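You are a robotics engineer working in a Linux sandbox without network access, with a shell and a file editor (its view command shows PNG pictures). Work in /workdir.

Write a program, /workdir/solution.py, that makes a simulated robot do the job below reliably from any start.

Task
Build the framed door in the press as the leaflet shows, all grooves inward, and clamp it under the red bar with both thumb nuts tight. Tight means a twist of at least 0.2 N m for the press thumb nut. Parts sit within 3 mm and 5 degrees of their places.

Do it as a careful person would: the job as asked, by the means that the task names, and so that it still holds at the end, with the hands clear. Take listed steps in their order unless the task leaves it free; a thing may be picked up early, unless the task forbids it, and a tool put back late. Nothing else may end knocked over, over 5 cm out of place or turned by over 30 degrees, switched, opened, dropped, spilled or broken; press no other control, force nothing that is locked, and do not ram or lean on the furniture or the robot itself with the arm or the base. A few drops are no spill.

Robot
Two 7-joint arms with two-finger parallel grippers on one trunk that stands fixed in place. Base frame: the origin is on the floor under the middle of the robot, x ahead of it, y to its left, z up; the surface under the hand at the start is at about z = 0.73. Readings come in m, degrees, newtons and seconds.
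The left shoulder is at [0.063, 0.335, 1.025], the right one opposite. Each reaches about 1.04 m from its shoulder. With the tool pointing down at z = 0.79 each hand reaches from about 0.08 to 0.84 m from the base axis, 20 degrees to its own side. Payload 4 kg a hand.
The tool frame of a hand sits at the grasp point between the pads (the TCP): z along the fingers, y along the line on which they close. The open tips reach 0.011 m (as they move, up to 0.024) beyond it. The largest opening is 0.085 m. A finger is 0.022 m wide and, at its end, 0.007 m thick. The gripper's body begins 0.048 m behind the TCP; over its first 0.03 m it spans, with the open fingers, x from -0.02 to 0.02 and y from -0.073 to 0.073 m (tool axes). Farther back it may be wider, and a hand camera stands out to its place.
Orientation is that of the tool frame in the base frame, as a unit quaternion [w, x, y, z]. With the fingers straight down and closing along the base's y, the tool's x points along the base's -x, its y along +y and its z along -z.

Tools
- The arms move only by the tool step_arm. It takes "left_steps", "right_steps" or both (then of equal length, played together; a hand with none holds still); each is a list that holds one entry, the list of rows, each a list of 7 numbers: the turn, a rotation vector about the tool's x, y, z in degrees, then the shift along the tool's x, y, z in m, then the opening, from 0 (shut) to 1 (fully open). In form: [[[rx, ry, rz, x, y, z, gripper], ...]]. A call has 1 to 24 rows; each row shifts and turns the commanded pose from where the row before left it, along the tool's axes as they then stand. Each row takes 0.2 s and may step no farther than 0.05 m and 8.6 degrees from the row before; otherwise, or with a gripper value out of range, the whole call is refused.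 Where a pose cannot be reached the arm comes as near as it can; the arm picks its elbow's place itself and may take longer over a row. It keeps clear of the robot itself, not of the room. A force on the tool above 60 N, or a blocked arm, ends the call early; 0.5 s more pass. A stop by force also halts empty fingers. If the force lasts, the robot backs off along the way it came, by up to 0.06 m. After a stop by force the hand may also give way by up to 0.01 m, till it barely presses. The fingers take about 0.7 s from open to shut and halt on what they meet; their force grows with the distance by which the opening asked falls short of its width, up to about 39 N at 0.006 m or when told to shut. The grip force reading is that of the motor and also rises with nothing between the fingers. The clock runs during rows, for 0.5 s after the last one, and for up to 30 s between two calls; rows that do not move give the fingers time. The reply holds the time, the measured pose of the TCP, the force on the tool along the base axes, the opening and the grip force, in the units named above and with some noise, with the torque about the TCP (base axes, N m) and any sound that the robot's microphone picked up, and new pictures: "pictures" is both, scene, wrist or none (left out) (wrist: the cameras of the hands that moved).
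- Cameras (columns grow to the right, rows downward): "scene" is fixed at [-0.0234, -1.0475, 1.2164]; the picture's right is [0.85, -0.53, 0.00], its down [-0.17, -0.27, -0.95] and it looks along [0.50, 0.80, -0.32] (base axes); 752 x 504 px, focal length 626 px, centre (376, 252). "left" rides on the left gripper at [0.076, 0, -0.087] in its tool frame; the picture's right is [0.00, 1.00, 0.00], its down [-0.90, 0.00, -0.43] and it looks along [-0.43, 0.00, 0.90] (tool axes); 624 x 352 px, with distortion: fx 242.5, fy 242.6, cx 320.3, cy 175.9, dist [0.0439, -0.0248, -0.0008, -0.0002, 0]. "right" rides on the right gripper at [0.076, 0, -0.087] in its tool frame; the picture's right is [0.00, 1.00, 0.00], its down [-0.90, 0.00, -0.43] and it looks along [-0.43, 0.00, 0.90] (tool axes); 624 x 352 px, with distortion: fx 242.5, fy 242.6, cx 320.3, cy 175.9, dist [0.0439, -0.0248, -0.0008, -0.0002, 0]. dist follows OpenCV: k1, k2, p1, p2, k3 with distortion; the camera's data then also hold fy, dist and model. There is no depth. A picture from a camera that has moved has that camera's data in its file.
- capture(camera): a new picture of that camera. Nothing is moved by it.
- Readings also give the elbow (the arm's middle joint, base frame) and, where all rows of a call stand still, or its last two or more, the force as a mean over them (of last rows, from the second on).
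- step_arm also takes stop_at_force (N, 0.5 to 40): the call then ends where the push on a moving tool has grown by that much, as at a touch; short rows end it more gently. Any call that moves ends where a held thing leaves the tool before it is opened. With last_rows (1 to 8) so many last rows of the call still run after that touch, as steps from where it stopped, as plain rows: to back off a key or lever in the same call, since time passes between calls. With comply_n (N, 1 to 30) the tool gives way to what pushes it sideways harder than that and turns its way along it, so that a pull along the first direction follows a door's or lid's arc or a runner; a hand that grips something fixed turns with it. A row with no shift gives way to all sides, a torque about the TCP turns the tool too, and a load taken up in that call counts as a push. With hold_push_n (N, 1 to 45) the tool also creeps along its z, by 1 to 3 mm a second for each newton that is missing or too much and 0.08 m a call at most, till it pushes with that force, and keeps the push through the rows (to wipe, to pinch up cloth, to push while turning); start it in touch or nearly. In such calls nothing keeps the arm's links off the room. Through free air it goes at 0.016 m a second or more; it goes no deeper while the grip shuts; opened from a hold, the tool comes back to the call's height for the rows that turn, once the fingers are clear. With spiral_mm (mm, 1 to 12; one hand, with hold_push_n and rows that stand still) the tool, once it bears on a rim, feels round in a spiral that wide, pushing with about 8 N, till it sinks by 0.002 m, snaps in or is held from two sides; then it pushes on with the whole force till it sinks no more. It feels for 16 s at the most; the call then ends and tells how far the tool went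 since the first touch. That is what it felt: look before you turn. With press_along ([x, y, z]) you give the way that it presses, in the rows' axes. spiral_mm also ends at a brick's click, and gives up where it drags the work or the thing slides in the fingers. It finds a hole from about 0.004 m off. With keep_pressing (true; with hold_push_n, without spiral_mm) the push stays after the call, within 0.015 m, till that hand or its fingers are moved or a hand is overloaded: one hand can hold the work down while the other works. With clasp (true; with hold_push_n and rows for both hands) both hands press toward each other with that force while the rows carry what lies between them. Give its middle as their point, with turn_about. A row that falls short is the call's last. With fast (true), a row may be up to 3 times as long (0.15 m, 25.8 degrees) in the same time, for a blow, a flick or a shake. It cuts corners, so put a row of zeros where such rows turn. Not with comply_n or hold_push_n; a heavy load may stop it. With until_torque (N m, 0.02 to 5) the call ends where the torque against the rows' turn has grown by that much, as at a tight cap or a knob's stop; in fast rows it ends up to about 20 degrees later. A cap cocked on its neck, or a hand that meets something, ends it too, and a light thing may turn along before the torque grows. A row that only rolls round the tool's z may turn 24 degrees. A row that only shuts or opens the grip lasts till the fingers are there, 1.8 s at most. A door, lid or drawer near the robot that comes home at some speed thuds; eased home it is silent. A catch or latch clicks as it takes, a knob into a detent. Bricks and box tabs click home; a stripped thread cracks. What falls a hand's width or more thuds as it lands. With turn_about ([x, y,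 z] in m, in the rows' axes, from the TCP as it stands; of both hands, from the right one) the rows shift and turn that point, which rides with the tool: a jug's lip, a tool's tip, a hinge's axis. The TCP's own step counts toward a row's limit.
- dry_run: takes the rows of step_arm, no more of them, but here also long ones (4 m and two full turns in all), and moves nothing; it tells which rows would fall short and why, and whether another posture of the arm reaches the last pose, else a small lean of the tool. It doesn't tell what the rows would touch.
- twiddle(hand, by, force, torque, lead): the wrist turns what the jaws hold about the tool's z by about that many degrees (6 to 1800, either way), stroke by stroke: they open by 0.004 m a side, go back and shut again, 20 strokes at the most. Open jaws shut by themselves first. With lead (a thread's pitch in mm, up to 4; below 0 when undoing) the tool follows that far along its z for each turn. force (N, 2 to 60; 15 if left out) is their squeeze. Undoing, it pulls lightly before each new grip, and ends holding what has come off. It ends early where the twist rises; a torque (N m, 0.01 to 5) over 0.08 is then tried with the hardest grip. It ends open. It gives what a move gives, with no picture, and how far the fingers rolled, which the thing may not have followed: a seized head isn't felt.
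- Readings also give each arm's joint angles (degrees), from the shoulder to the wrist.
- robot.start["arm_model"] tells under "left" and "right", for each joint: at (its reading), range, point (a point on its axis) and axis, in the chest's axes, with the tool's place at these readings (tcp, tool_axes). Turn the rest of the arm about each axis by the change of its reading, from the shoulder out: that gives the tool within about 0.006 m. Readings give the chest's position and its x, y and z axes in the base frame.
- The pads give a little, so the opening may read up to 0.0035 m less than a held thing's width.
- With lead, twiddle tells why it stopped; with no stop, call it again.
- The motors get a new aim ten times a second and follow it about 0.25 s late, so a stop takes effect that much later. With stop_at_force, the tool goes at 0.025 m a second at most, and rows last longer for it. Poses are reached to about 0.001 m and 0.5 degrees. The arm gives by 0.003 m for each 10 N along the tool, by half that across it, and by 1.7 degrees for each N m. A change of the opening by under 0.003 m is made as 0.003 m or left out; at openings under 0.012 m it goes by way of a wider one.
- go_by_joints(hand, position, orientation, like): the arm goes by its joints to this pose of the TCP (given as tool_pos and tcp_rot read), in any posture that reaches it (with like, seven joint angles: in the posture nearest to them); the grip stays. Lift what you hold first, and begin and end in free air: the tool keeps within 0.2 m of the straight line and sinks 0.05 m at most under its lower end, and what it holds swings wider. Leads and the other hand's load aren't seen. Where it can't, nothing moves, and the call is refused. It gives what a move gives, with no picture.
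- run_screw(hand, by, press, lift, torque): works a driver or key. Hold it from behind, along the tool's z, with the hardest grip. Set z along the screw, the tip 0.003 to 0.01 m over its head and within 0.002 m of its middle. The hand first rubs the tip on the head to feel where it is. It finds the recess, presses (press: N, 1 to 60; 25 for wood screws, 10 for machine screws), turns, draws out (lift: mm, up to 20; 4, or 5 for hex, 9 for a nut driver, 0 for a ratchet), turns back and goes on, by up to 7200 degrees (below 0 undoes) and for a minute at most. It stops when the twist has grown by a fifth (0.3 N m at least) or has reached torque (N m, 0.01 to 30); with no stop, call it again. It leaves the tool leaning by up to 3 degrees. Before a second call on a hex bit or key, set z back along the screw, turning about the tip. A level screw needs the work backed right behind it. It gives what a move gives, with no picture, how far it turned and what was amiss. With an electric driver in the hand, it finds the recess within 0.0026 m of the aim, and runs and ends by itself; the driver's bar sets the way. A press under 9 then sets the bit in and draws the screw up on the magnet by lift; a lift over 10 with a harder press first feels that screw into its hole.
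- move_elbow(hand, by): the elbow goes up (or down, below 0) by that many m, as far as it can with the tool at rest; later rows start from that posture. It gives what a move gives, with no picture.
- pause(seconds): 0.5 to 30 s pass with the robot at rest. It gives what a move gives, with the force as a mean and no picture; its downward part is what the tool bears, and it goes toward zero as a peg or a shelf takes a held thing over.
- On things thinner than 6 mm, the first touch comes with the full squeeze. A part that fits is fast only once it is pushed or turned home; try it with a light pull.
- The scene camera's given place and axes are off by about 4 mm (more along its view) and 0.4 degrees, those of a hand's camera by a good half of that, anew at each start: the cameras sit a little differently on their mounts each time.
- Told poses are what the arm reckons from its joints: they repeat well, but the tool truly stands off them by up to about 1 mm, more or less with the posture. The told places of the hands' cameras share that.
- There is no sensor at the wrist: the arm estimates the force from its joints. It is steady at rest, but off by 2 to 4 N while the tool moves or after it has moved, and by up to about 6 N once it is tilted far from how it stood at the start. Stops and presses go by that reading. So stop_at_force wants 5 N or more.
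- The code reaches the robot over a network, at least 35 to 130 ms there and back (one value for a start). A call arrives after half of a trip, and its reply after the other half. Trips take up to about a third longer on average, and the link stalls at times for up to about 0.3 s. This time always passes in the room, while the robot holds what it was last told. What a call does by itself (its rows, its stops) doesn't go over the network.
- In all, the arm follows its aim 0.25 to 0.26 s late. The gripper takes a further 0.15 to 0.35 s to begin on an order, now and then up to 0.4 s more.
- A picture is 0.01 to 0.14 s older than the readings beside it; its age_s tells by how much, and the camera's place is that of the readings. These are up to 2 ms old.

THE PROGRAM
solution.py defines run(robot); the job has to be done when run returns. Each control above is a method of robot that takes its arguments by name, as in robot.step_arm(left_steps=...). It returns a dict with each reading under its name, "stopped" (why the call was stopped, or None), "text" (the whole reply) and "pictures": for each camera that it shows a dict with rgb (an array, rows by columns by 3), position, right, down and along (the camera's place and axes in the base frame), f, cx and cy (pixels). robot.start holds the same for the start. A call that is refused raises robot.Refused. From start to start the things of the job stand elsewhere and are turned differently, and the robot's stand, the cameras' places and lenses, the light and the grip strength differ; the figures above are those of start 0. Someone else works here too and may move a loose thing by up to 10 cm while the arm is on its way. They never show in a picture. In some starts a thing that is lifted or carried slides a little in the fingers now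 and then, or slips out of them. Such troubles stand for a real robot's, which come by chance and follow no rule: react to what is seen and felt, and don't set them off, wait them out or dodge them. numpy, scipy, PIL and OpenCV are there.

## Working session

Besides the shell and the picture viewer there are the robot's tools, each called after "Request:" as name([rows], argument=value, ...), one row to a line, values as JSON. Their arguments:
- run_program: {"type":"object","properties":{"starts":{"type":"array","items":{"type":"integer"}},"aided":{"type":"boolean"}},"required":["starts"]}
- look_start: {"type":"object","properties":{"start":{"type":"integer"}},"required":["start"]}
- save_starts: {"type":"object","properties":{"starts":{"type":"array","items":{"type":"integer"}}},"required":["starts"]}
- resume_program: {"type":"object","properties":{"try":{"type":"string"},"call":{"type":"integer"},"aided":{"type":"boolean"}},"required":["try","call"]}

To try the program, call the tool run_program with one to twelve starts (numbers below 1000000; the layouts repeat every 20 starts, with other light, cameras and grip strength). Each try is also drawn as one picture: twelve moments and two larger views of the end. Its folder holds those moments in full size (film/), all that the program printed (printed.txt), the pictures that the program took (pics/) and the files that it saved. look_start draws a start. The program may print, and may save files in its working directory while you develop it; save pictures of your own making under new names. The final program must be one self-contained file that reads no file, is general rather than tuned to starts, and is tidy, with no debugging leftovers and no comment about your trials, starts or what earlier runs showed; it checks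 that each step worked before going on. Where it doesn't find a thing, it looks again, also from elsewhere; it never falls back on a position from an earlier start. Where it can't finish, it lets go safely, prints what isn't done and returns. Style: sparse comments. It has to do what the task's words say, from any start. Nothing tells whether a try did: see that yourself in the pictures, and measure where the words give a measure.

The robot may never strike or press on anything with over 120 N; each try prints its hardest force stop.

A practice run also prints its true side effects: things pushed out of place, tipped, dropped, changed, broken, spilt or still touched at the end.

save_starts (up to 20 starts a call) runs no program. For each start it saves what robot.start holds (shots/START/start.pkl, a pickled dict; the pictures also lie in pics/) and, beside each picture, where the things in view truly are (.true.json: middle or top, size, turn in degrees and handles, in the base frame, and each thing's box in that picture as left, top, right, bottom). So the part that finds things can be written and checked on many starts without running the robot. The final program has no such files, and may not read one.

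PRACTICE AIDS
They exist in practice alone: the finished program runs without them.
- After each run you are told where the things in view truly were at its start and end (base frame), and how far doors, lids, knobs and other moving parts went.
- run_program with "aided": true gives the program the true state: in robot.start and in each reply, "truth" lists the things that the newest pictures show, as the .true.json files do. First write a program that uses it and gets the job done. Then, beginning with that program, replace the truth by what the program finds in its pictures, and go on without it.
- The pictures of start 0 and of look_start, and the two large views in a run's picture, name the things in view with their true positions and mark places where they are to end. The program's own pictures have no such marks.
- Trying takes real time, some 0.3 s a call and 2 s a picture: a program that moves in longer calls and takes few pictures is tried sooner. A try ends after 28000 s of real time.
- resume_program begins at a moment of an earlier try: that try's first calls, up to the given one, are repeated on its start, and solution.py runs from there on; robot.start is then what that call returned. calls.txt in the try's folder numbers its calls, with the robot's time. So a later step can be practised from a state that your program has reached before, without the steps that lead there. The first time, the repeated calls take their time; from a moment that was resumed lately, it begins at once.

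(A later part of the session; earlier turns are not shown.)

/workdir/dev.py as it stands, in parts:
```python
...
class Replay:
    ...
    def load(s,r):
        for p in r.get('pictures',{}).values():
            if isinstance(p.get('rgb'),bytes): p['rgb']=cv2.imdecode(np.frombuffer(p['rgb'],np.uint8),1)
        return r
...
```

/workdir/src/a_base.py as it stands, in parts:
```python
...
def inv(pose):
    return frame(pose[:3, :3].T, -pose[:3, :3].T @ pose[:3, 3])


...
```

```bash
cd /workdir && cat src/j_hands*
```

```text
# ---------------------------------------------------------------- measuring with both cameras

CAMERA_LEEWAY = [0.0006] * 3 + [0.1] * 3


def lattice(pose, tail, across, along, pitches):
    """Shifts along x and z (from, to) and turns about y, and the poses that they give between pose and tail."""
    xs, zs = (np.arange(a, b + 1e-6, 0.0014) for a, b in (across, along))
    offsets = np.array([(x, 0, z, 0, p, 0) for x in xs for z in zs for p in pitches])
    return offsets, pose @ frames(Rotation.from_rotvec(offsets[:, 3:], degrees=True), offsets[:, :3]) @ tail


class Sighting:
    """A fresh picture from each hand, in which a part is measured against the press and the work in it."""

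    def __init__(self, bench, arm, thing):
        self.bench, self.thing, self.arms = bench, thing, (arm, bench.other(arm))
        self.views = [a.view or a.look() for a in self.arms]
        for a, view in zip(self.arms, self.views):
            view.screens, a.view = bench.other(a).body(), None

    def fit(self, head, tail, start, leeway):
        marks = [t for t in self.bench.things if t.fixed and t.name != "stand"]

        def sights(x):
            tools = [view.tool @ twist(d) for view, d in zip(self.views, (x[6:12], x[12:]))]
            cameras = [tool @ MOUNT @ arm.camera_error for tool, arm in zip(tools, self.arms)]
            things = [(self.thing.shape, head(tools[0]) @ twist(start + x[:6]) @ tail)] + [(t.shape, t.pose) for t in marks]
            return [(view, camera, *thing) for thing in things for view, camera in zip(self.views, cameras)]

        fit = adjust(sights, [*leeway, *CAMERA_LEEWAY, *CAMERA_LEEWAY], (6, 4, 3, 2), self.bench.solids(self.thing, *marks))
        for view, camera, _, pose in sights(fit.values)[:2]:
            view.pose, fit.pose = camera, pose
        fit.share, fit.error = fit.matched[:2].sum() / max(fit.seen[:2].sum(), 30), twist(fit.values[6:12])
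        return fit

    def locate(self, head, tail, leeway, across, along):
        """Fits the part at head(tool) @ offset @ tail; if the fit is not clear, a wide range of offsets is searched."""
        fit, shape, others = self.fit(head, tail, np.zeros(6), leeway), self.thing.shape, self.bench.solids(self.thing)
        if fit.share < 0.87:
            anchor = head(self.views[0].tool @ fit.error)
            pitches = np.linspace(-18, 18, 2 * int(np.linalg.norm(shape.hi) * 200) + 7)
            offsets, poses = lattice(anchor, tail, across, along, pitches)
            far = np.linalg.norm(offsets * (1, 1, 1, 0, 0.0005, 0), axis=1)
            start = offsets[np.argmax(pose_scores(self.views, shape, poses, anchor @ tail, others) - 2 * far)]
            other = self.fit(head, tail, start, leeway)
            near, wide = pose_scores(self.views, shape, [fit.pose, other.pose], anchor @ tail, others)
            say('   wide', mm(start), round(fit.share, 2), round(other.share, 2), round(near, 3), round(wide, 3))
            if wide > near + 0.05 and other.share > fit.share:
                return other
        return fit


# ---------------------------------------------------------------- taking and carrying

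class Changed(Trouble):
    """Something is not where it was last seen."""


def end_heights(shape, pose, goal):
    """How high each end of a part's foot stands over its place."""
    ends = [(u, 0, shape.lo[2]) for u in (shape.lo[0], shape.hi[0])]
    return (place(pose, ends) - place(goal, ends))[:, 2]


class Hand:
    """One arm at work on one part, with the other hand's camera looking on."""

    def __init__(self, bench, move):
        self.bench, self.arm, self.thing, self.grip = bench, move.arm, move.thing, move.grip
        self.shape, self.width, self.goal = self.thing.shape, move.width, move.goal
        self.helper = bench.other(self.arm)
        self.origin = self.thing.pose = move.start
        self.error, self.entry = np.eye(4), 0.0

    def stance_for(self, pose):
        return self.arm.unwound(stance_of(pose @ inv(self.grip)))

    def tool_for(self, pose, rise=0.0):
        """What the arm must read for the part to be at pose, raised by rise."""
        return moved(pose, rise * EZ) @ inv(self.grip) @ inv(self.error)

    def part(self):
        return self.arm.tool @ self.error @ self.grip

    def heights(self):
        return end_heights(self.shape, self.part(), self.goal)

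    def line(self, tool, step, **options):
        """Straight to a tool pose. Returns whether a touch ended the move."""
        stopped = self.arm.line(tool, step, **options)
        if "other arm" in (stopped or "") and self.bench.park(self.helper, True):
            stopped = self.arm.line(tool, step, **options)
        if stopped and "as much as was asked" not in stopped and not reached(self.arm.tool, tool):
            self.arm.shunned.append(self.arm.stance)
            raise Trouble("the %s hand was stopped: %s" % (self.arm.name, stopped))
        return "as much as was asked" in (stopped or "")

    def take(self, wary=True):
        arm, bench, thing = self.arm, self.bench, self.thing
        depth, rise = HOLDS[thing.name][0][0], HOLDS[thing.name][2]
        out = outward(thing.pose, self.tool_for(thing.pose))
        bench.park(self.helper)
        if arm.wound(75):
            bench.park(arm)
        arm.opening, hover = self.width + SPARE, moved(self.tool_for(thing.pose), (rise + 0.015) * out)
        bench.go(arm, arm.unwound(stance_of(hover)))
        self.line(hover, 0.02, look=True)
        leeway = (0.002, 0.002, 0.0003, 0.01, 0.01, 2)
        pose, fit = refine([arm.view], self.shape, thing.pose, bench.solids(thing), leeway, (6, 4, 3, 2))
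        note("hover", self, [arm.view], fit, pose=pose)
        shifted = thing if fit.seen.sum() and fit.share < (0.5 if wary else 0.25) else wary and bench.shifted(arm.view)
        if shifted:
            raise Changed("the %s has moved" % shifted.name)
        self.origin, thing.pose, thing.handled = pose, pose, True
        tool = self.tool_for(pose)
        self.line(moved(tool, (depth + 0.006) * out), 0.02)
        if self.line(tool, 0.006, stop_at_force=10) and (arm.tool - tool)[:3, 3] @ out > 0.004:
            arm.shunned.append(arm.stance)
            raise Changed("the fingers met something at the %s" % thing.name)
        self.grip = aligned(inv(arm.tool) @ pose, EY)
        self.grip[1, 3] = 0
        arm.set_gap(0.0)
        note("shut", self)
        if abs(arm.gap - self.width + 0.001) > 0.003:
            arm.set_gap(self.width + SPARE)
            arm.shunned.append(arm.stance)
            raise Changed("the fingers missed the %s" % thing.name)
        arm.load = self
        self.line(self.tool_for(pose, rise), 0.008)

    def measure(self):
        """Finds how the part sits in the fingers and how far the hand is off its reading. Returns the correction."""
        pads, before = shift(z=0.012), self.part()
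        sighting = Sighting(self.bench, self.arm, self.thing)
        fit = sighting.locate(lambda tool: tool @ pads, inv(pads) @ self.grip, [0.0012, 0.0004, 0.003, 0.15, 2.0, 0.15],
                              (-0.007, 0.007), (-0.0056, HOLDS[self.thing.name][0][0]))
        if fit.share > 0.4:
            self.error, self.grip = fit.error, inv(sighting.views[0].tool @ fit.error) @ fit.pose
        note("measure", self, sighting.views, fit, held=self.part())
        return apart(self.shape, before, self.part())

    def bring(self, entry):
        """Carries the part to over the point where it enters, and the other hand's camera to the front of it."""
        self.bench.go(self.arm, self.arm.over(self.stance_for(self.goal), entry + 0.012))
        self.entry = entry
        self.be_watched()

    def be_watched(self, elsewhere=False):
        self.thing.pose, high = self.part(), self.heights().mean()
        rises = np.linspace(-high, max(0.06 - high, 0), 4)
        self.bench.watch(self.helper, self.thing, moved(self.goal, self.entry * EZ), rises, elsewhere)

    def align(self):
        for _ in range(3):
            if self.measure() < 0.005:
                break
            self.line(self.tool_for(self.goal, self.entry + 0.012), 0.004)
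        self.line(self.tool_for(self.goal, self.entry + 0.009), 0.005)
        self.line(self.tool_for(self.goal, self.entry + 0.003), 0.003)

    def lower(self, pose, rise, force=10, step=0.003):
        touched = self.line(self.tool_for(pose, rise), step, stop_at_force=force, touching=True)
        note("lower", self, goal=pose)
        return touched

    def rolled(self, across, rise, roll):
        """The part's pose with its foot shifted from its place, and leaning."""
        foot = self.goal @ shift(z=self.shape.lo[2])
        return foot @ shift(0, across, rise) @ turn(EX, roll) @ inv(foot) @ self.goal

    def sweep_in(self, entry, side):
        """Sets the leaning panel's lower edge on the rails and draws it across till it drops into their grooves."""
        for across, rise, roll in ((0.0012, 0.003, 7), (0.0012, -0.0025, 7), (-0.003, -0.003, 7), (0, -0.007, 0)):
            self.line(self.tool_for(self.rolled(side * across, entry + rise, side * roll)), 0.002, touching=True)
            note("sweep", self, goal=self.goal)
        self.measure()

    def rock(self):
        """Works a part that has caught on an edge from side to side, pressing lightly."""
        high = self.heights().mean()
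        for across, roll in ((0.002, 0), (-0.002, 0), (0.001, 1.5), (-0.001, -1.5), (0.003, 0), (-0.003, 0), (0, 0)):
            self.line(self.tool_for(self.rolled(across, high - 0.005, roll)), 0.0015, touching=True)
            note("rock", self, goal=self.goal)
            if self.heights().mean() < high - 0.003:
                break
        self.lower(self.goal, -0.003)

    def feel_round(self, middle):
        """Slides a nut that rests on its stud's tip round in widening rings, pressing lightly, till it sinks."""
        high = self.heights().mean()
        for radius, angle in itertools.product((0.003, 0.0045), np.radians(range(0, 360, 40))):
            aim = moved(middle, radius * np.array([np.cos(angle), np.sin(angle), 0]))
            self.line(self.tool_for(aim, high - 0.004), 0.002, touching=True)
            note("feel", self, goal=self.goal)
            if self.heights().mean() < high - 0.002:
                return self.lower(moved(aim, (self.part() - aim)[:3, 3] * (1, 1, 0)), -0.003)

    def enter(self, step, aim, side):
        """Lowers the part a little way into its place. Returns whether both its ends went in."""
        if step.name == "panel":
            self.sweep_in(step.entry, side)
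        elif self.shape.hi[0] > 0.1:
            self.lower(aim, step.entry - 0.008, step=0.0015)
            self.measure()
        elif step.name == "nut":
            self.lower(aim, -0.003)
            if self.heights().mean() > step.entry - step.bite:
                self.feel_round(aim)
            self.measure()
        elif self.lower(aim, -0.003) and self.heights().mean() < step.entry + 0.0015:
            self.arm.push(self.tool_for(self.goal)[2, 3], step.push)
            note("seat", self, goal=self.goal)
        return self.heights().max() < step.entry - step.bite and np.linalg.norm((self.part() - self.goal)[:2, 3]) < 0.006

    def insert(self, step):
        """Lowers the part into its place, anew from above as long as it fails to enter."""
        for attempt, nudge in enumerate(0.0012 * np.array([0 * EY, 0 * EY, 0 * EY, EY, -EY, EX, -EX])):
            if attempt == 2:
                self.be_watched(elsewhere=True)
            self.align()
            if self.enter(step, self.goal @ shift(*nudge), (-1) ** attempt):
                break
            self.grip = inv(self.arm.tool @ self.error) @ moved(self.part(), min(step.entry - self.heights().min(), 0) * EZ)
            self.line(moved(self.arm.aim, (step.entry + 0.012 - self.heights().min()) * EZ), 0.004)
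        else:
            self.arm.shunned.append(self.arm.stance)
            raise Trouble("the %s does not go in" % step.label)
        if step.guided and self.lower(self.goal, -0.003):
            self.measure()
            for _ in range(2):
                if 0.002 < self.heights().mean() < step.ledge + 0.003:
                    self.rock()

    def release(self):
        arm, pose = self.arm, self.part()
        arm.load, self.thing.pose = None, pose
        arm.set_gap(self.width + RELEASE, touching=True)
        out = EZ if up_axis(pose) == 2 else outward(pose, arm.aim)
        arm.line(moved(arm.aim, (HOLDS[self.thing.name][0][0] + 0.025) * out), 0.008)

    def set_down(self, pose, **options):
        """Leaves the part on the bench or in its holder."""
        self.bench.go(self.arm, self.arm.over(self.stance_for(pose), HOLDS[self.thing.name][2]), **options)
        self.thing.pose = self.part()
        self.bench.watch(self.helper, self.thing, pose, (-0.05, -0.025, 0))
        self.measure()
        self.line(self.tool_for(pose, 0.02), 0.005)
        self.lower(pose, -0.003, 6)
        self.release()
        self.thing.pose = pose

    def put_back(self):
        if self.entry:
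            self.arm.line(moved(self.arm.aim, max(self.entry + 0.012 - self.heights().min(), 0) * EZ), 0.004)
        self.bench.park(self.helper, True)
        self.set_down(self.origin, stop_at_force=18)


def reached(tool, aim):
    return np.linalg.norm(untwist(inv(tool) @ aim) * (1, 1, 1, 0.003, 0.003, 0.003)) < 0.004
```

```bash
cd /workdir && head -5 runs/035_start110/calls.txt; awk '{print}' runs/035_start110/calls.txt | sed -n 150,260p | cut -c1-160; ls runs/035_start110/pics | head -100 | tr '\n' ' '
```

```text
1 0.2 s dry_run
2 3.2 s step_arm
3 5.6 s go_by_joints
4 5.6 s dry_run
5 8.0 s step_arm
150 270.6 s step_arm
151 271.9 s step_arm
152 272.2 s dry_run
153 277.7 s step_arm
154 278.6 s step_arm
155 279.0 s dry_run
156 283.6 s step_arm
157 284.7 s step_arm
158 285.9 s step_arm
159 287.5 s step_arm
160 288.5 s step_arm
161 290.8 s step_arm
162 292.3 s step_arm
163 294.4 s step_arm
164 295.6 s step_arm
165 296.7 s step_arm
166 297.6 s dry_run
167 301.4 s step_arm
168 301.5 s dry_run
169 306.9 s step_arm
170 308.4 s step_arm
171 309.6 s step_arm
172 310.4 s step_arm
173 312.4 s step_arm
174 314.0 s step_arm
175 315.4 s step_arm
176 315.8 s dry_run
177 321.1 s step_arm
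178 321.9 s step_arm
179 322.2 s dry_run
180 326.7 s step_arm
181 327.8 s step_arm
182 329.8 s step_arm
183 331.9 s step_arm
184 333.1 s step_arm
185 334.2 s step_arm
186 335.3 s step_arm
187 336.3 s step_arm
188 338.6 s step_arm
189 340.5 s step_arm
190 342.6 s step_arm
191 343.8 s step_arm
192 344.9 s step_arm
193 346.2 s dry_run
194 351.5 s step_arm
195 352.3 s dry_run
196 357.6 s step_arm
197 363.0 s step_arm
198 363.7 s step_arm
199 364.9 s step_arm
200 365.9 s step_arm
201 367.7 s step_arm
202 368.9 s step_arm
203 370.6 s step_arm
204 371.2 s dry_run
205 376.6 s step_arm
206 380.1 s step_arm
207 380.4 s dry_run
208 385.5 s step_arm
209 386.6 s step_arm
210 388.6 s step_arm
211 391.4 s step_arm
212 392.5 s step_arm
213 393.7 s step_arm
214 396.1 s step_arm
215 397.1 s step_arm
216 399.2 s step_arm
217 400.4 s step_arm
218 401.5 s step_arm
219 404.1 s step_arm
220 405.2 s step_arm
221 406.4 s step_arm
222 413.4 s step_arm
223 416.1 s step_arm
224 417.3 s step_arm
225 419.2 s step_arm
226 420.4 s step_arm
227 421.6 s step_arm
228 423.2 s dry_run
229 427.4 s step_arm
230 427.9 s dry_run
231 433.8 s step_arm
232 436.4 s step_arm
233 437.5 s step_arm
234 438.5 s step_arm
235 439.9 s step_arm
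236 441.1 s step_arm
237 442.7 s step_arm
238 443.0 s dry_run
239 448.5 s step_arm
240 451.9 s step_arm
241 452.1 s dry_run
242 456.8 s step_arm
243 458.0 s step_arm
244 459.2 s step_arm
245 460.9 s step_arm
246 461.8 s step_arm
247 463.6 s step_arm
248 464.6 s step_arm
249 465.6 s step_arm
250 466.5 s step_arm
251 467.5 s step_arm
252 468.4 s step_arm
253 469.4 s step_arm
254 470.3 s step_arm
255 471.2 s step_arm
256 472.2 s step_arm
257 473.2 s step_arm
258 474.3 s step_arm
259 475.9 s step_arm
260 477.0 s step_arm
000_left.json 000_left.png 000_right.json 000_right.png 000_scene.json 000_scene.png 006_right.json 006_right.png 008_right.json 008_right.png 010_right.json 010_right.png 013_right.json 013_right.png 015_right.json 015_right.png 018_right.json 018_right.png 023_left.json 023_left.png 025_left.json 025_left.png 028_left.json 028_left.png 030_left.json 030_left.png 033_left.json 033_left.png 035_left.json 035_left.png 045_right.json 045_right.png 058_right.json 058_right.png 059_left.json 059_left.png 064_right.json 064_right.png 065_left.json 065_left.png 069_right.json 069_right.png 070_left.json 070_left.png 078_left.json 078_left.png 090_left.json 090_left.png 091_right.json 091_right.png 104_left.json 104_left.png 106_right.json 106_right.png 122_left.json 122_left.png 123_right.json 123_right.png 132_left.json 132_left.png 142_left.json 142_left.png 144_right.json 144_right.png 155_left.json 155_left.png 156_right.json 156_right.png 176_left.json 176_left.png 187_left.json 187_left.png 188_right.json 188_right.png 194_left.json 194_left.png 195_right.json 195_right.png 202_left.json 202_left.png 213_left.json 213_left.png 214_right.json 214_right.png 216_left.json 216_left.png 217_right.json 217_right.png 224_left.json 224_left.png 225_right.json 225_right.png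 233_right.json 233_right.png 244_right.json 244_right.png 245_left.json 245_left.png 247_right.json 247_right.png 
```

```bash
cd /workdir && cat > sh2.py <<'E'
import sys
from PIL import Image, ImageDraw
run=sys.argv[1]; names=sys.argv[3:]; cols=int(sys.argv[2])
import glob
ims=[]
for n in names:
    for f in sorted(glob.glob(f'runs/{run}/pics/{int(n):03d}_*.png')):
        im=Image.open(f).convert('RGB'); ImageDraw.Draw(im).text((4,4),f.split('/')[-1],fill=(255,255,0)); ims.append(im)
w,h=624,352
S=Image.new('RGB',(w*cols,h*((len(ims)+cols-1)//cols)))
for i,im in enumerate(ims): S.paste(im.resize((w,h)),((i%cols)*w,(i//cols)*h))
S.save('v/a.png')
E
python sh2.py 035_start110 2 202 213 214 216 217 224 225 233
```

```text
(no output)
```

View /workdir/v/a.png

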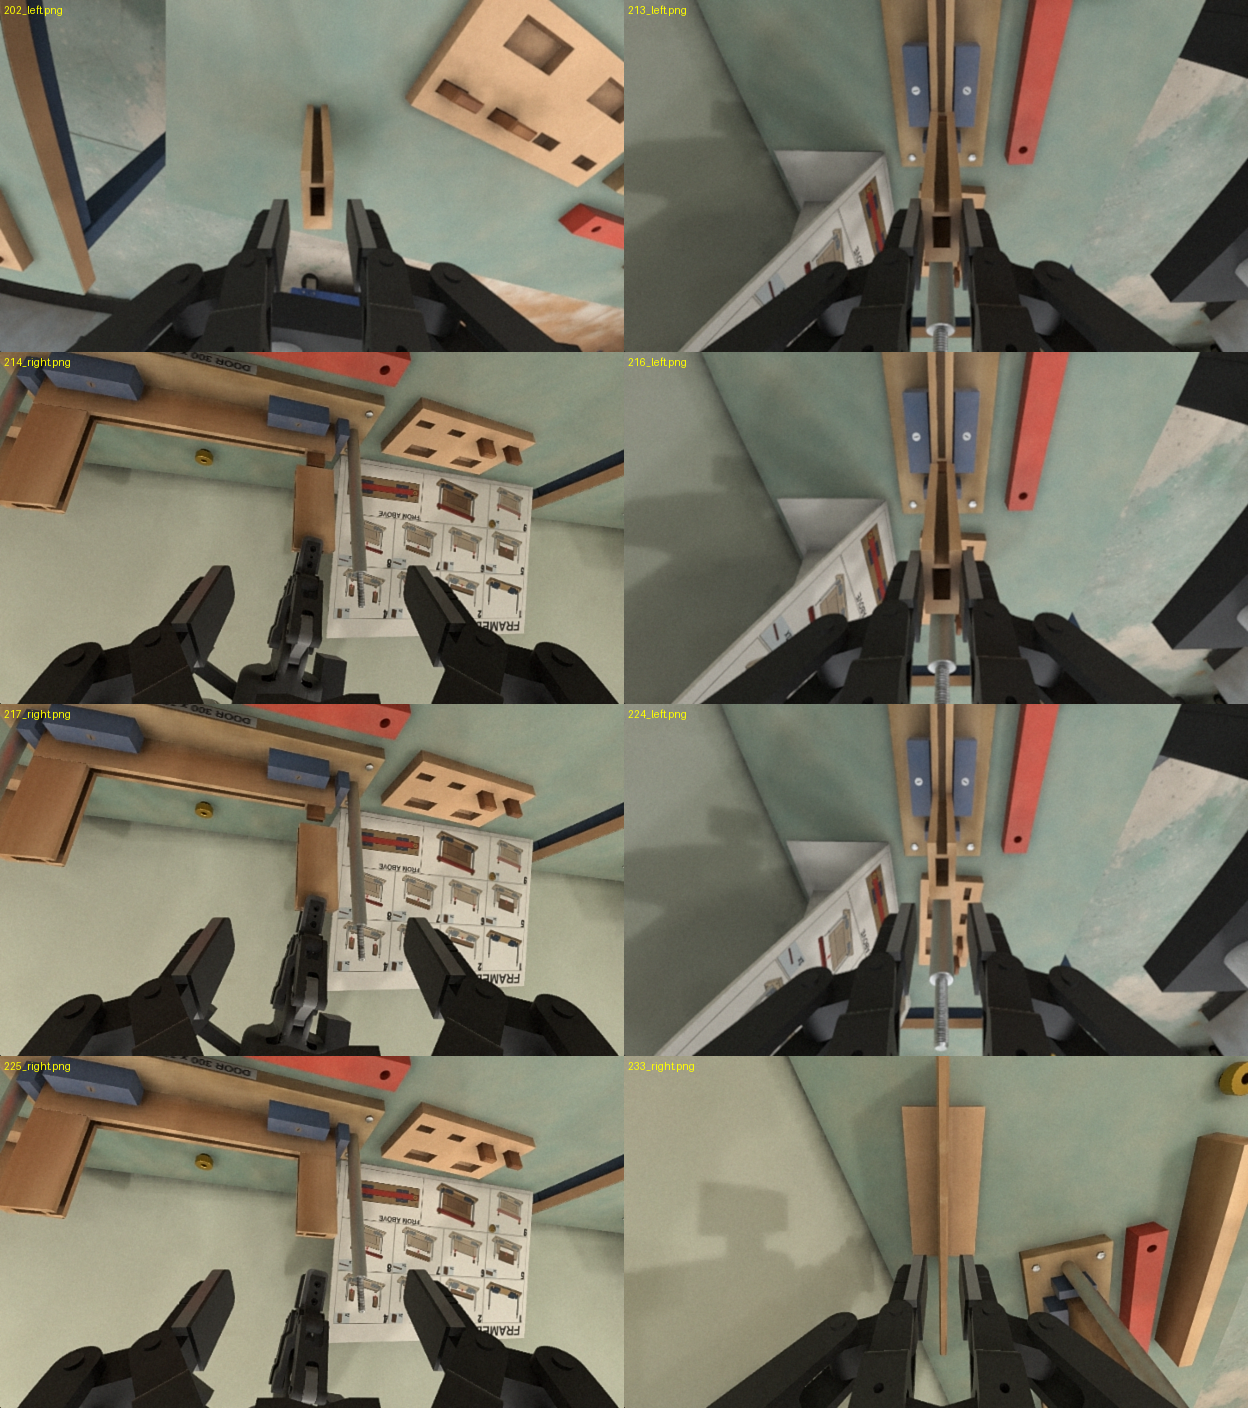

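```bash
cd /workdir && ls runs/035_start110/pics/*.png | sed -n 50,80p | xargs -n1 basename | tr '\n' ' '; sed -n 236,300p runs/035_start110/calls.txt | tr '\n' ';'; ls runs/035_start110/film; python sh2.py 035_start110 2 $(ls runs/035_start110/pics/*.png | xargs -n1 basename | cut -c1-3 | awk '$1>=244 && $1<300' | head -10)
```

```text
247_right.png 248_left.png 256_right.png 257_left.png 263_right.png 264_left.png 270_right.png 281_right.png 282_left.png 299_right.png 300_left.png 307_left.png 317_left.png 318_right.png 332_left.png 333_right.png 350_right.png 361_right.png 362_left.png 364_right.png 365_left.png 369_right.png 370_left.png 374_right.png 375_left.png 382_right.png 389_left.png 391_left.png 393_left.png 395_left.png 397_left.png 236 441.1 s step_arm;237 442.7 s step_arm;238 443.0 s dry_run;239 448.5 s step_arm;240 451.9 s step_arm;241 452.1 s dry_run;242 456.8 s step_arm;243 458.0 s step_arm;244 459.2 s step_arm;245 460.9 s step_arm;246 461.8 s step_arm;247 463.6 s step_arm;248 464.6 s step_arm;249 465.6 s step_arm;250 466.5 s step_arm;251 467.5 s step_arm;252 468.4 s step_arm;253 469.4 s step_arm;254 470.3 s step_arm;255 471.2 s step_arm;256 472.2 s step_arm;257 473.2 s step_arm;258 474.3 s step_arm;259 475.9 s step_arm;260 477.0 s step_arm;261 478.2 s step_arm;262 479.4 s dry_run;263 483.1 s step_arm;264 483.4 s dry_run;265 489.0 s step_arm;266 494.4 s step_arm;267 495.5 s step_arm;268 496.6 s step_arm;269 497.9 s step_arm;270 499.1 s step_arm;271 500.6 s step_arm;272 500.8 s dry_run;273 506.2 s step_arm;274 509.1 s step_arm;275 509.5 s dry_run;276 513.6 s step_arm;277 514.7 s step_arm;278 516.6 s step_arm;279 519.0 s step_arm;280 519.9 s step_arm;281 522.3 s step_arm;282 523.2 s step_arm;283 524.2 s step_arm;284 525.1 s step_arm;285 526.1 s step_arm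;286 527.0 s step_arm;287 528.0 s step_arm;288 528.9 s step_arm;289 530.4 s step_arm;290 532.0 s step_arm;291 533.1 s step_arm;292 534.3 s step_arm;293 535.4 s dry_run;294 536.6 s step_arm;295 538.0 s step_arm;296 538.9 s step_arm;297 539.9 s step_arm;298 540.9 s step_arm;299 541.8 s step_arm;300 543.0 s step_arm;00_0s.png
01_40s.png
02_90s.png
03_161s.png
04_225s.png
05_321s.png
06_443s.png
07_616s.png
08_812s.png
09_1041s.png
10_1270s.png
11_1561s.png
```

View /workdir/v/a.png

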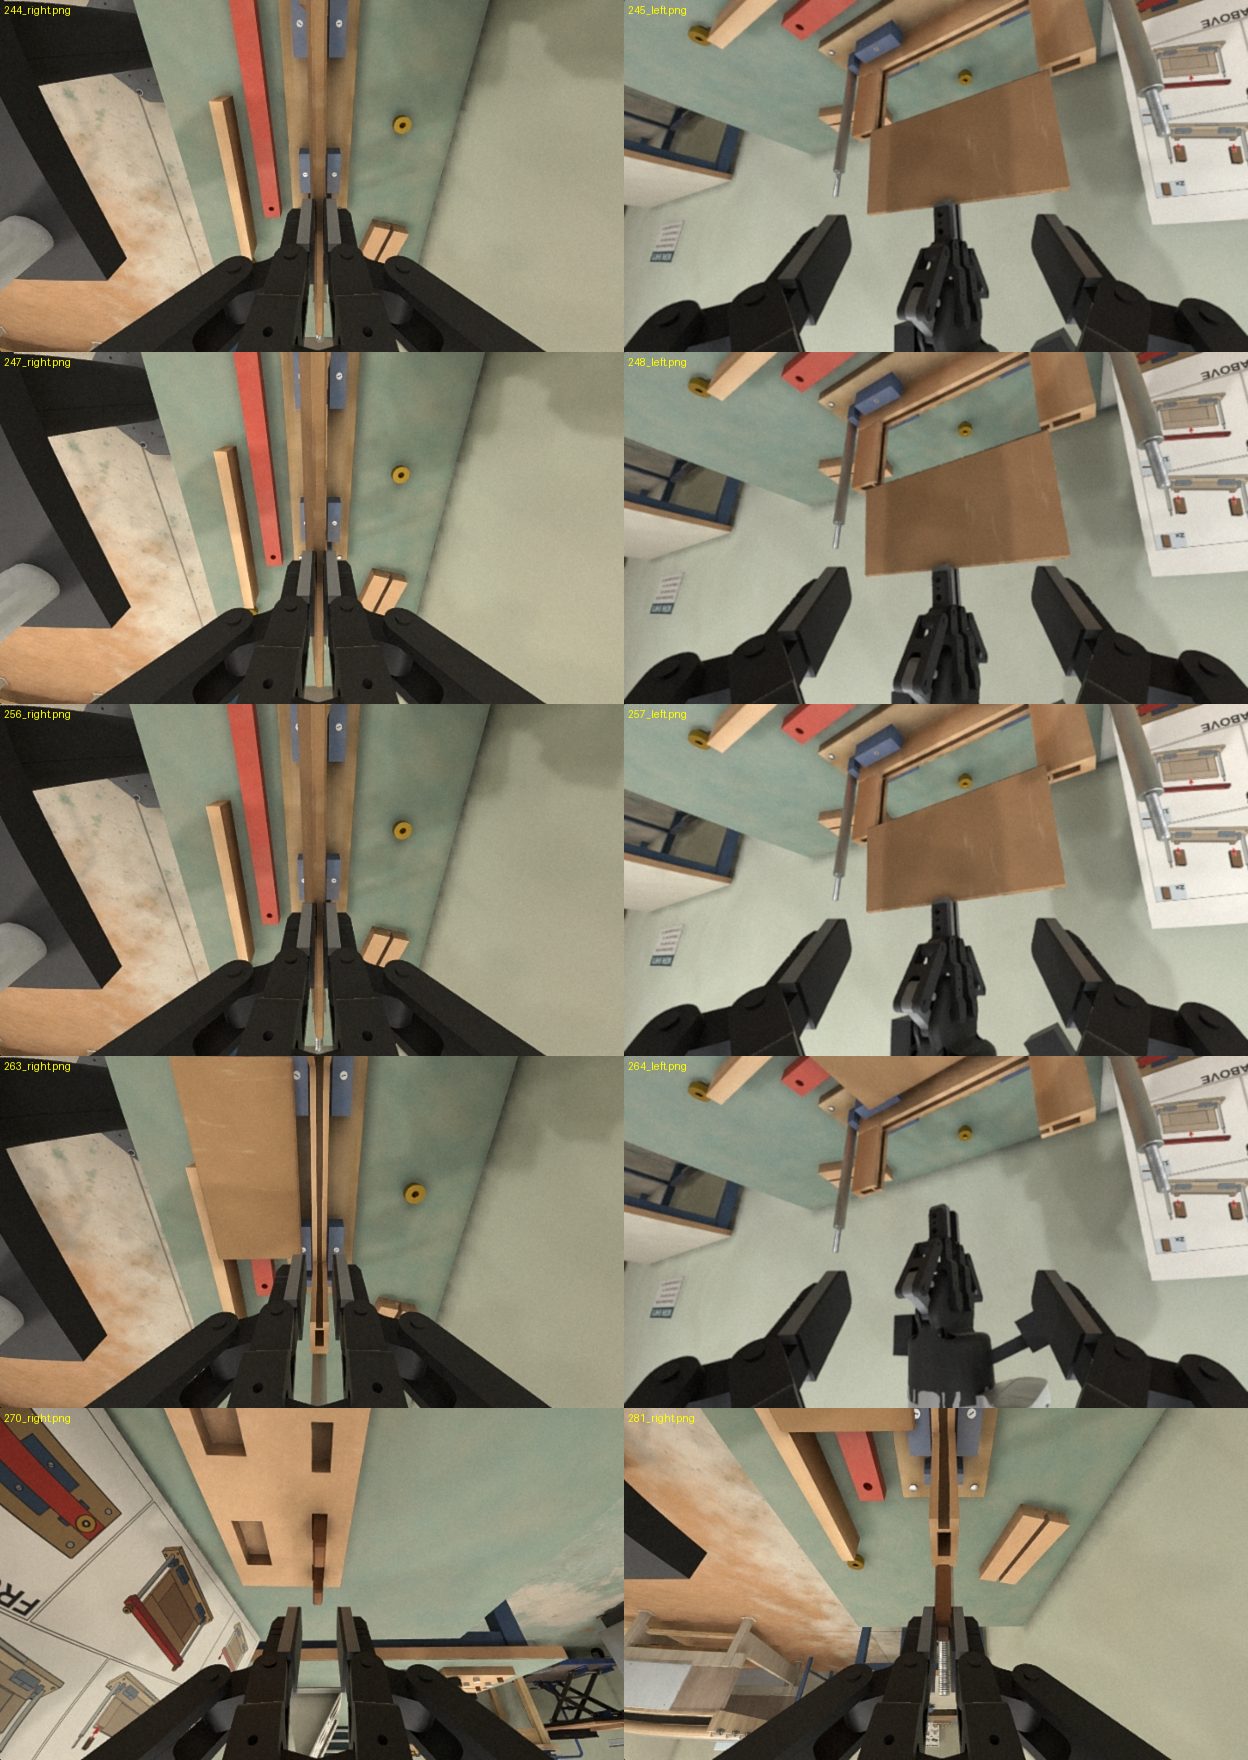

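```bash
cd /workdir && cat runs/035_start110/pics/256_right.json; echo; for n in 244_right 247_right 256_right 263_right; do python - <<E
import json,numpy as np
d=json.load(open('runs/035_start110/pics/$n.json'))
R=np.array([d['right'],d['down'],d['along']]).T
M=np.array([[0,1,0],[-.9,0,-.43],[-.43,0,.9]]).T
T=R@np.linalg.inv(M); p=np.array(d['position'])-T@np.array([.076,0,-.087])
print('$n',p.round(4),T.round(3).tolist(),{k:v for k,v in d.items() if k not in('right','down','along','position','dist')})
E
done; cat src/a_base* src/b1* src/b2*
```

```text
{"position": [0.6326, 0.0005, 1.1051], "right": [1.0, 0.002, 0.0061], "down": [-0.0012, -0.8809, 0.4733], "along": [0.0064, -0.4733, -0.8809], "f": 242.5, "cx": 320.3, "cy": 175.9, "fy": 242.6, "dist": [0.0439, -0.0248, -0.0008, -0.0002, 0], "model": "radial", "age_s": 0.042}
244_right [ 0.6336 -0.0773  1.0279] [[0.002, 1.0, 0.001], [1.001, -0.002, -0.057], [-0.057, 0.001, -1.001]] {'f': 242.5, 'cx': 320.3, 'cy': 175.9, 'fy': 242.6, 'model': 'radial', 'age_s': 0.034}
247_right [ 0.6339 -0.0793  1.0406] [[0.001, 1.0, -0.004], [1.001, -0.001, -0.05], [-0.05, -0.004, -1.001]] {'f': 242.5, 'cx': 320.3, 'cy': 175.9, 'fy': 242.6, 'model': 'radial', 'age_s': 0.022}
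256_right [ 0.6333 -0.0797  1.0216] [[-0.002, 1.0, 0.006], [1.001, 0.002, -0.047], [-0.047, 0.006, -1.001]] {'f': 242.5, 'cx': 320.3, 'cy': 175.9, 'fy': 242.6, 'model': 'radial', 'age_s': 0.042}
263_right [ 0.6338 -0.0812  0.973 ] [[-0.004, 1.0, -0.001], [1.002, 0.004, -0.041], [-0.041, -0.001, -1.002]] {'f': 242.5, 'cx': 320.3, 'cy': 175.9, 'fy': 242.6, 'model': 'radial', 'age_s': 0.042}
"""Builds the framed door in the press and clamps it under the red bar."""
import heapq
import itertools
import re

import cv2
import numpy as np
from scipy import ndimage
from scipy.spatial import cKDTree
from scipy.spatial.transform import Rotation

EX, EY, EZ = np.eye(3)
HANDS = ("left", "right")


class Trouble(Exception):
    """A step did not work."""


# ---------------------------------------------------------------- geometry

def frame(rot=np.eye(3), pos=(0, 0, 0)):
    pose = np.eye(4)
    pose[:3, :3], pose[:3, 3] = rot, pos
    return pose


def frames(rotations, positions):
    poses = np.tile(np.eye(4), (len(positions), 1, 1))
    poses[:, :3, :3], poses[:, :3, 3] = rotations.as_matrix(), positions
    return poses


def shift(x=0.0, y=0.0, z=0.0):
    return frame(pos=(x, y, z))


def turn(axis, degrees):
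    return frame(cv2.Rodrigues(np.radians(degrees) * np.asarray(axis, float))[0])


def level(x, y, z, yaw):
    return shift(x, y, z) @ turn(EZ, yaw)


def twist(d):
    """Pose from a shift (m) and a rotation vector (degrees)."""
    return frame(cv2.Rodrigues(np.radians(np.asarray(d[3:6], float)))[0], d[:3])


def untwist(pose):
    return np.r_[pose[:3, 3], np.degrees(Rotation.from_matrix(pose[:3, :3]).as_rotvec())]


def inv(pose):
    return frame(pose[:3, :3].T, -pose[:3, :3].T @ pose[:3, 3])


def place(pose, points):
    return np.asarray(points, float) @ pose[:3, :3].T + pose[:3, 3]


def moved(pose, by):
    return frame(pose[:3, :3], pose[:3, 3] + by)


def yaw_of(pose):
    return np.degrees(np.arctan2(pose[1, 0], pose[0, 0]))


def wrap(angle, period=360.0):
    return (angle + period / 2) % period - period / 2


def unit(v):
    return v / np.maximum(np.linalg.norm(v, axis=-1, keepdims=True), 1e-12)


def downward(pos, azimuth, lean=0.0):
    """Tool pose with the fingers down, the camera toward azimuth and the wrist leant toward the camera."""
    (ca, cl), (sa, sl) = np.cos(np.radians([azimuth, lean])), np.sin(np.radians([azimuth, lean]))
    return frame([[ca * cl, sa, -ca * sl], [sa * cl, -ca, -sa * sl], [-sl, 0, -cl]], pos)


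def blend(a, b, s):
    d = untwist(inv(a) @ b)
    return a @ twist(d * s)


def up_axis(pose):
    return int(np.argmax(np.abs(pose[2, :3])))


def upright(pose):
    return pose[2, 2] > 0.9


def aligned(pose, direction):
    """The pose, turned about its origin till the nearest of its axes lies along direction."""
    axis = pose[:3, np.argmax(np.abs(direction @ pose[:3, :3]))]
    turning = Rotation.align_vectors([direction], [axis * np.sign(axis @ direction)])[0]
    return frame(turning.as_matrix() @ pose[:3, :3], pose[:3, 3])


def tip_reach(gap):
    """How far the finger tips reach beyond the TCP."""
    return np.sqrt(0.057 ** 2 - (gap / 2 - 0.005) ** 2) - 0.0327


# ---------------------------------------------------------------- shapes

class Shape:
    """A thing's edge samples (point, tangent, two face normals, weight), solid boxes and spots of its colour."""

    def __init__(self, tone=None):
        self.tone = tone
        self.rows, self.boxes, self.rods, self.spots = [], [], [], []

    def edge(self, a, b, n1, n2, weight=1.0):
        a, b = np.array(a, float), np.array(b, float)
        length = round(float(np.linalg.norm(b - a)), 3)
        count = int(np.clip(length / 0.0015, 3, 16 + length / 0.012))
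        for s in np.linspace(0, 1, count + 2)[1:-1]:
            self.rows.append(np.r_[a + s * (b - a), unit(b - a), n1, n2, weight])

    def solid(self, lo, hi):
        self.boxes.append((np.array(lo, float), np.array(hi, float)))

    def prism(self, outline, axis, lo, hi, soft=None):
        """Convex outline (anticlockwise about axis) drawn out along axis; edges at z = soft count little."""
        def point(uv, w):
            return np.roll([uv[0], uv[1], w], (axis + 1) % 3)

        def add(a, b, n1, n2):
            on_ground = soft is not None and max(a[2], b[2]) < soft + 1e-6
            self.edge(a, b, n1, n2, 0.3 if on_ground else 1.0)

        outline = np.array(outline, float)
        sides = unit(np.roll(outline, -1, 0) - outline)
        normals = [point((s[1], -s[0]), 0) for s in sides]
        for i, uv in enumerate(outline):
            following = outline[(i + 1) % len(outline)]
            add(point(uv, lo), point(uv, hi), normals[i - 1], normals[i])
            for w, sign in ((lo, -1), (hi, 1)):
                add(point(uv, w), point(following, w), normals[i], point((0, 0), sign))
        self.solid(point(outline.min(0), lo), point(outline.max(0), hi))

    def block(self, lo, hi, soft=None):
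        self.prism([(lo[0], lo[1]), (hi[0], lo[1]), (hi[0], hi[1]), (lo[0], hi[1])], 2, lo[2], hi[2], soft)

    def chain(self, points, normal):
            self.edge(a, b, normal, normal)

    def opening(self, x0, x1, half, z, up=1):
        self.chain([(x0, -half, z), (x1, -half, z), (x1, half, z), (x0, half, z), (x0, -half, z)], EZ * up)

    def ring(self, x, y, z, radius, up=1, convex=False, count=24):
        for a in np.linspace(0, 2 * np.pi, count, endpoint=False):
            out = np.array([np.cos(a), np.sin(a), 0])
            self.rows.append(np.r_[(x, y, z) + radius * out, np.cross(EZ, out), EZ * up,
                                   out if convex else EZ * up, 1.0])

    def rod(self, x, y, z0, z1, radius):
        self.rods.append((np.linspace((x, y, z0), (x, y, z1), min(int((z1 - z0) / 0.0012), 14))[1:-1], radius))
        self.solid((x - radius * 0.7, y - radius * 0.7, z0), (x + radius * 0.7, y + radius * 0.7, z1))

    def done(self):
        self.rows, self.spots = np.array(self.rows), np.array(self.spots, float)
        self.lo = np.min([b[0] for b in self.boxes], 0)
        self.hi = np.max([b[1] for b in self.boxes], 0)
        return self

    def flat_points(self, eye, focal):
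        """Points of the broad face that eye sees, at least 3 pixels in from its edges."""
        if self.rods:
            return np.zeros((0, 3))
        distance = np.linalg.norm(eye)
        pixel = distance / focal / np.maximum(np.sqrt(1 - (eye / distance) ** 2), 0.1)
        half = self.hi - 0.002 - 3 * pixel
        if min(half[0], half[2]) < 0 or abs(eye[1]) < 0.3 * distance:
            return np.zeros((0, 3))
        xs, zs = np.linspace(-1, 1, 5) * half[0], np.linspace(-1, 1, 16) * half[2]
        return np.array(list(itertools.product(xs, [np.sign(eye[1]) * self.hi[1]], zs)))

    def samples(self, eye):
        """All edge samples; rods add their outlines as seen from eye."""
        rows = [self.rows]
        for axis, radius in self.rods:
            toward = unit((eye - axis[0]) * (1, 1, 0))
            for side in (-1, 1):
                rim = axis + side * radius * np.cross(EZ, toward)
                rows.append(np.c_[rim, np.tile(np.r_[EZ, toward, toward, 1.0], (len(rim), 1))])
        return np.vstack(rows)


# Sizes in m. Each part's x runs along its length, y through its thickness.
BASE_H, GUIDE_H = 0.018, 0.0254
POST_U, POST_H, STUD_H = 0.178, 0.190, 0.228
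STILE_H, RAIL_H, TENON_H, PANEL_H, BAR_H, NUT_H = 0.045, 0.1, 0.038, 0.114, 0.022, 0.018
MORTISE_U, RAIL_U, PANEL_SUNK = 0.127, 0.1275, 0.008
HOLDER_H, STAND_H, SLOT_FLOOR = 0.018, 0.024, 0.006


def press_shape():
    s = Shape("blue")
    s.block((-0.1997, -0.0497, -BASE_H), (0.1997, 0.0497, 0), soft=-BASE_H)
    h = GUIDE_H
    for a in (-1, 1):
        for b in (-1, 1):
            outline = [(b * y, z) for y, z in ((0.0093, 0), (0.0321, 0), (0.0321, h), (0.0121, h), (0.0093, h - 0.003))]
            s.prism(outline[::b], 0, *sorted((a * 0.065, a * 0.135)), soft=0)
            s.spots += [(a * u, b * 0.022, h) for u in (0.072, 0.086, 0.114, 0.128)]
        outline = [(z, a * x) for x, z in ((0.1502, 0), (0.1653, 0), (0.1653, h), (0.1533, h), (0.1502, h - 0.003))]
        s.prism(outline[::-a], 1, -0.02, 0.02, soft=0)
        s.rod(a * POST_U, 0, 0.03, POST_H, 0.008)
        s.rod(a * POST_U, 0, POST_H, STUD_H - 0.004, 0.004)
        s.ring(a * POST_U, 0, POST_H, 0.008, convex=True)
    return s.done()


def box_shape(tone, length, width, height, counts):
    s = Shape(tone)
    half = np.array([length, width, height]) / 2
    s.block(-half, half, soft=-half[2])
    s.spots = list(itertools.product(*(np.linspace(-h, h, 2 * n + 1)[1::2] for h, n in zip(half, counts))))
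    return s


def stile_shape(up):
    s = box_shape("wood", 0.3, 0.018, STILE_H, (12, 1, 2))
    for x0, x1, half in ((0.1159, 0.1381, 0.00415), (-0.1381, -0.1159, 0.00415), (-0.1129, 0.1129, 0.0033)):
        s.opening(x0, x1, half, up * STILE_H / 2, up)
    return s.done()


def rail_shape():
    """The groove is on the +x side."""
    s = box_shape("wood", 0.045, 0.018, RAIL_H, (3, 1, 4))
    x, g = 0.0225, 0.0034
    s.rows = [r for r in s.rows if r[0] < x - 1e-6 or abs(r[1]) > g]
    for up in (-1, 1):
        z = up * RAIL_H / 2
        s.opening(-0.0106, 0.0116, 0.00415, z, up)
        s.chain([(x, -g, z), (x - 0.008, -g, z), (x - 0.008, g, z), (x, g, z)], EZ * up)
        s.edge((x, up * g, -RAIL_H / 2), (x, up * g, RAIL_H / 2), EX, EX)
    return s.done()


def tenon_shape():
    s = Shape("dark wood")
    half, cut, rise = np.array([0.011, 0.004, TENON_H / 2]), 0.0014, 0.0024
    corners = [np.array(c) for c in ((1, -1, 1), (1, 1, 1), (-1, 1, 1), (-1, -1, 1))]
    faces = [EX, EY, -EX, -EY]
    for i, up in itertools.product(range(4), (-1, 1)):
        ends = [corners[j % 4] * (1, 1, up) for j in (i, i + 1)]
        foot, top = [e * (half - (0, 0, rise)) for e in ends], [e * (half - (cut, cut, 0)) for e in ends]
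        slope, before = (unit(faces[j] * rise + EZ * up * cut) for j in (i, i - 1))
        s.edge(*foot, faces[i], slope)
        s.edge(*top, slope, EZ * up)
        s.edge(foot[0], top[0], slope, before, 0.3)
        if up > 0:
            s.edge(foot[0], foot[0] * (1, 1, -1), faces[i], faces[i - 1])
    s.solid(-half + (0, 0, rise), half - (0, 0, rise))
    s.solid(-half + (cut, cut, 0), half - (cut, cut, 0))
    s.spots = list(itertools.product((-0.007, 0, 0.007), [0], (-0.003, 0.007, 0.015)))
    return s.done()


def bar_shape():
    s = box_shape("red", 0.3955, 0.0296, BAR_H, (9, 2, 1))
    for a, up in itertools.product((-1, 1), (-1, 1)):
        s.ring(a * POST_U, 0, up * BAR_H / 2, 0.0049, up)
    return s.done()


def nut_shape():
    """A knurled head on a narrow collar."""
    s, top, neck = Shape("brass"), NUT_H / 2, NUT_H / 2 - 0.0113
    for z0, z1, radius in ((neck, top, 0.0129), (-top, neck, 0.0075)):
        s.rod(0, 0, z0, z1, radius)
        s.ring(0, 0, z0, radius, -1, convex=True, count=36)
    s.ring(0, 0, top, 0.0129, convex=True, count=36)
    for up, (x, y) in ((1, (0.0122, 0.0055)), (-1, (0.0055, 0.0122))):
        s.ring(0, 0, up * top, 0.0043, up)
        s.solid((-x, -y, neck), (x, y, top))
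    s.spots = [(0.0085 * np.cos(a), 0.0085 * np.sin(a), 0.004) for a in np.arange(8) * np.pi / 4]
    done = s.done()
    done.lo, done.hi = -np.array([0.013, 0.013, top]), np.array([0.013, 0.013, top])
    return done


def holder_shape():
    """The block that the tenons stand in, with its two wide pockets on the +y side."""
    s = box_shape("wood", 0.2, 0.09, HOLDER_H, (6, 3, 1))
    for a in (-1, 1):
        x0, x1, y0, y1, z = a * 0.045 - 0.0235, a * 0.045 + 0.0235, 0.0135, 0.0335, HOLDER_H / 2
        s.chain([(x0, y0, z), (x1, y0, z), (x1, y1, z), (x0, y1, z), (x0, y0, z)], EZ)
    return s.done()


def leaflet_shape():
    """The leaning board; its foot runs along x and it leans toward +y."""
    s = Shape("white")
    top = np.array([0, 0.09, 0.29])
    left, right = EX * -0.21, EX * 0.21
    s.chain([left, right, right + top, left + top, left], unit(np.cross(EX, top)))
    for k in np.arange(12) / 12:
        s.solid(left + top * k, right + top * (k + 1 / 12) + EY * 0.004)
    s.spots = [left * a + top * k for a in np.linspace(-0.95, 0.95, 10) for k in (0.02, 0.33)]
    return s.done()


LOWER_STILE, UPPER_STILE = stile_shape(1), stile_shape(-1)
PRESS, RAIL, TENON, BAR, NUT = press_shape(), rail_shape(), tenon_shape(), bar_shape(), nut_shape()
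PANEL = box_shape("wood", 0.224, 0.006, PANEL_H, (9, 1, 4)).done()
STAND = box_shape("wood", 0.15, 0.07, STAND_H, (6, 2, 1)).done()
HOLDER, LEAFLET = holder_shape(), leaflet_shape()
```

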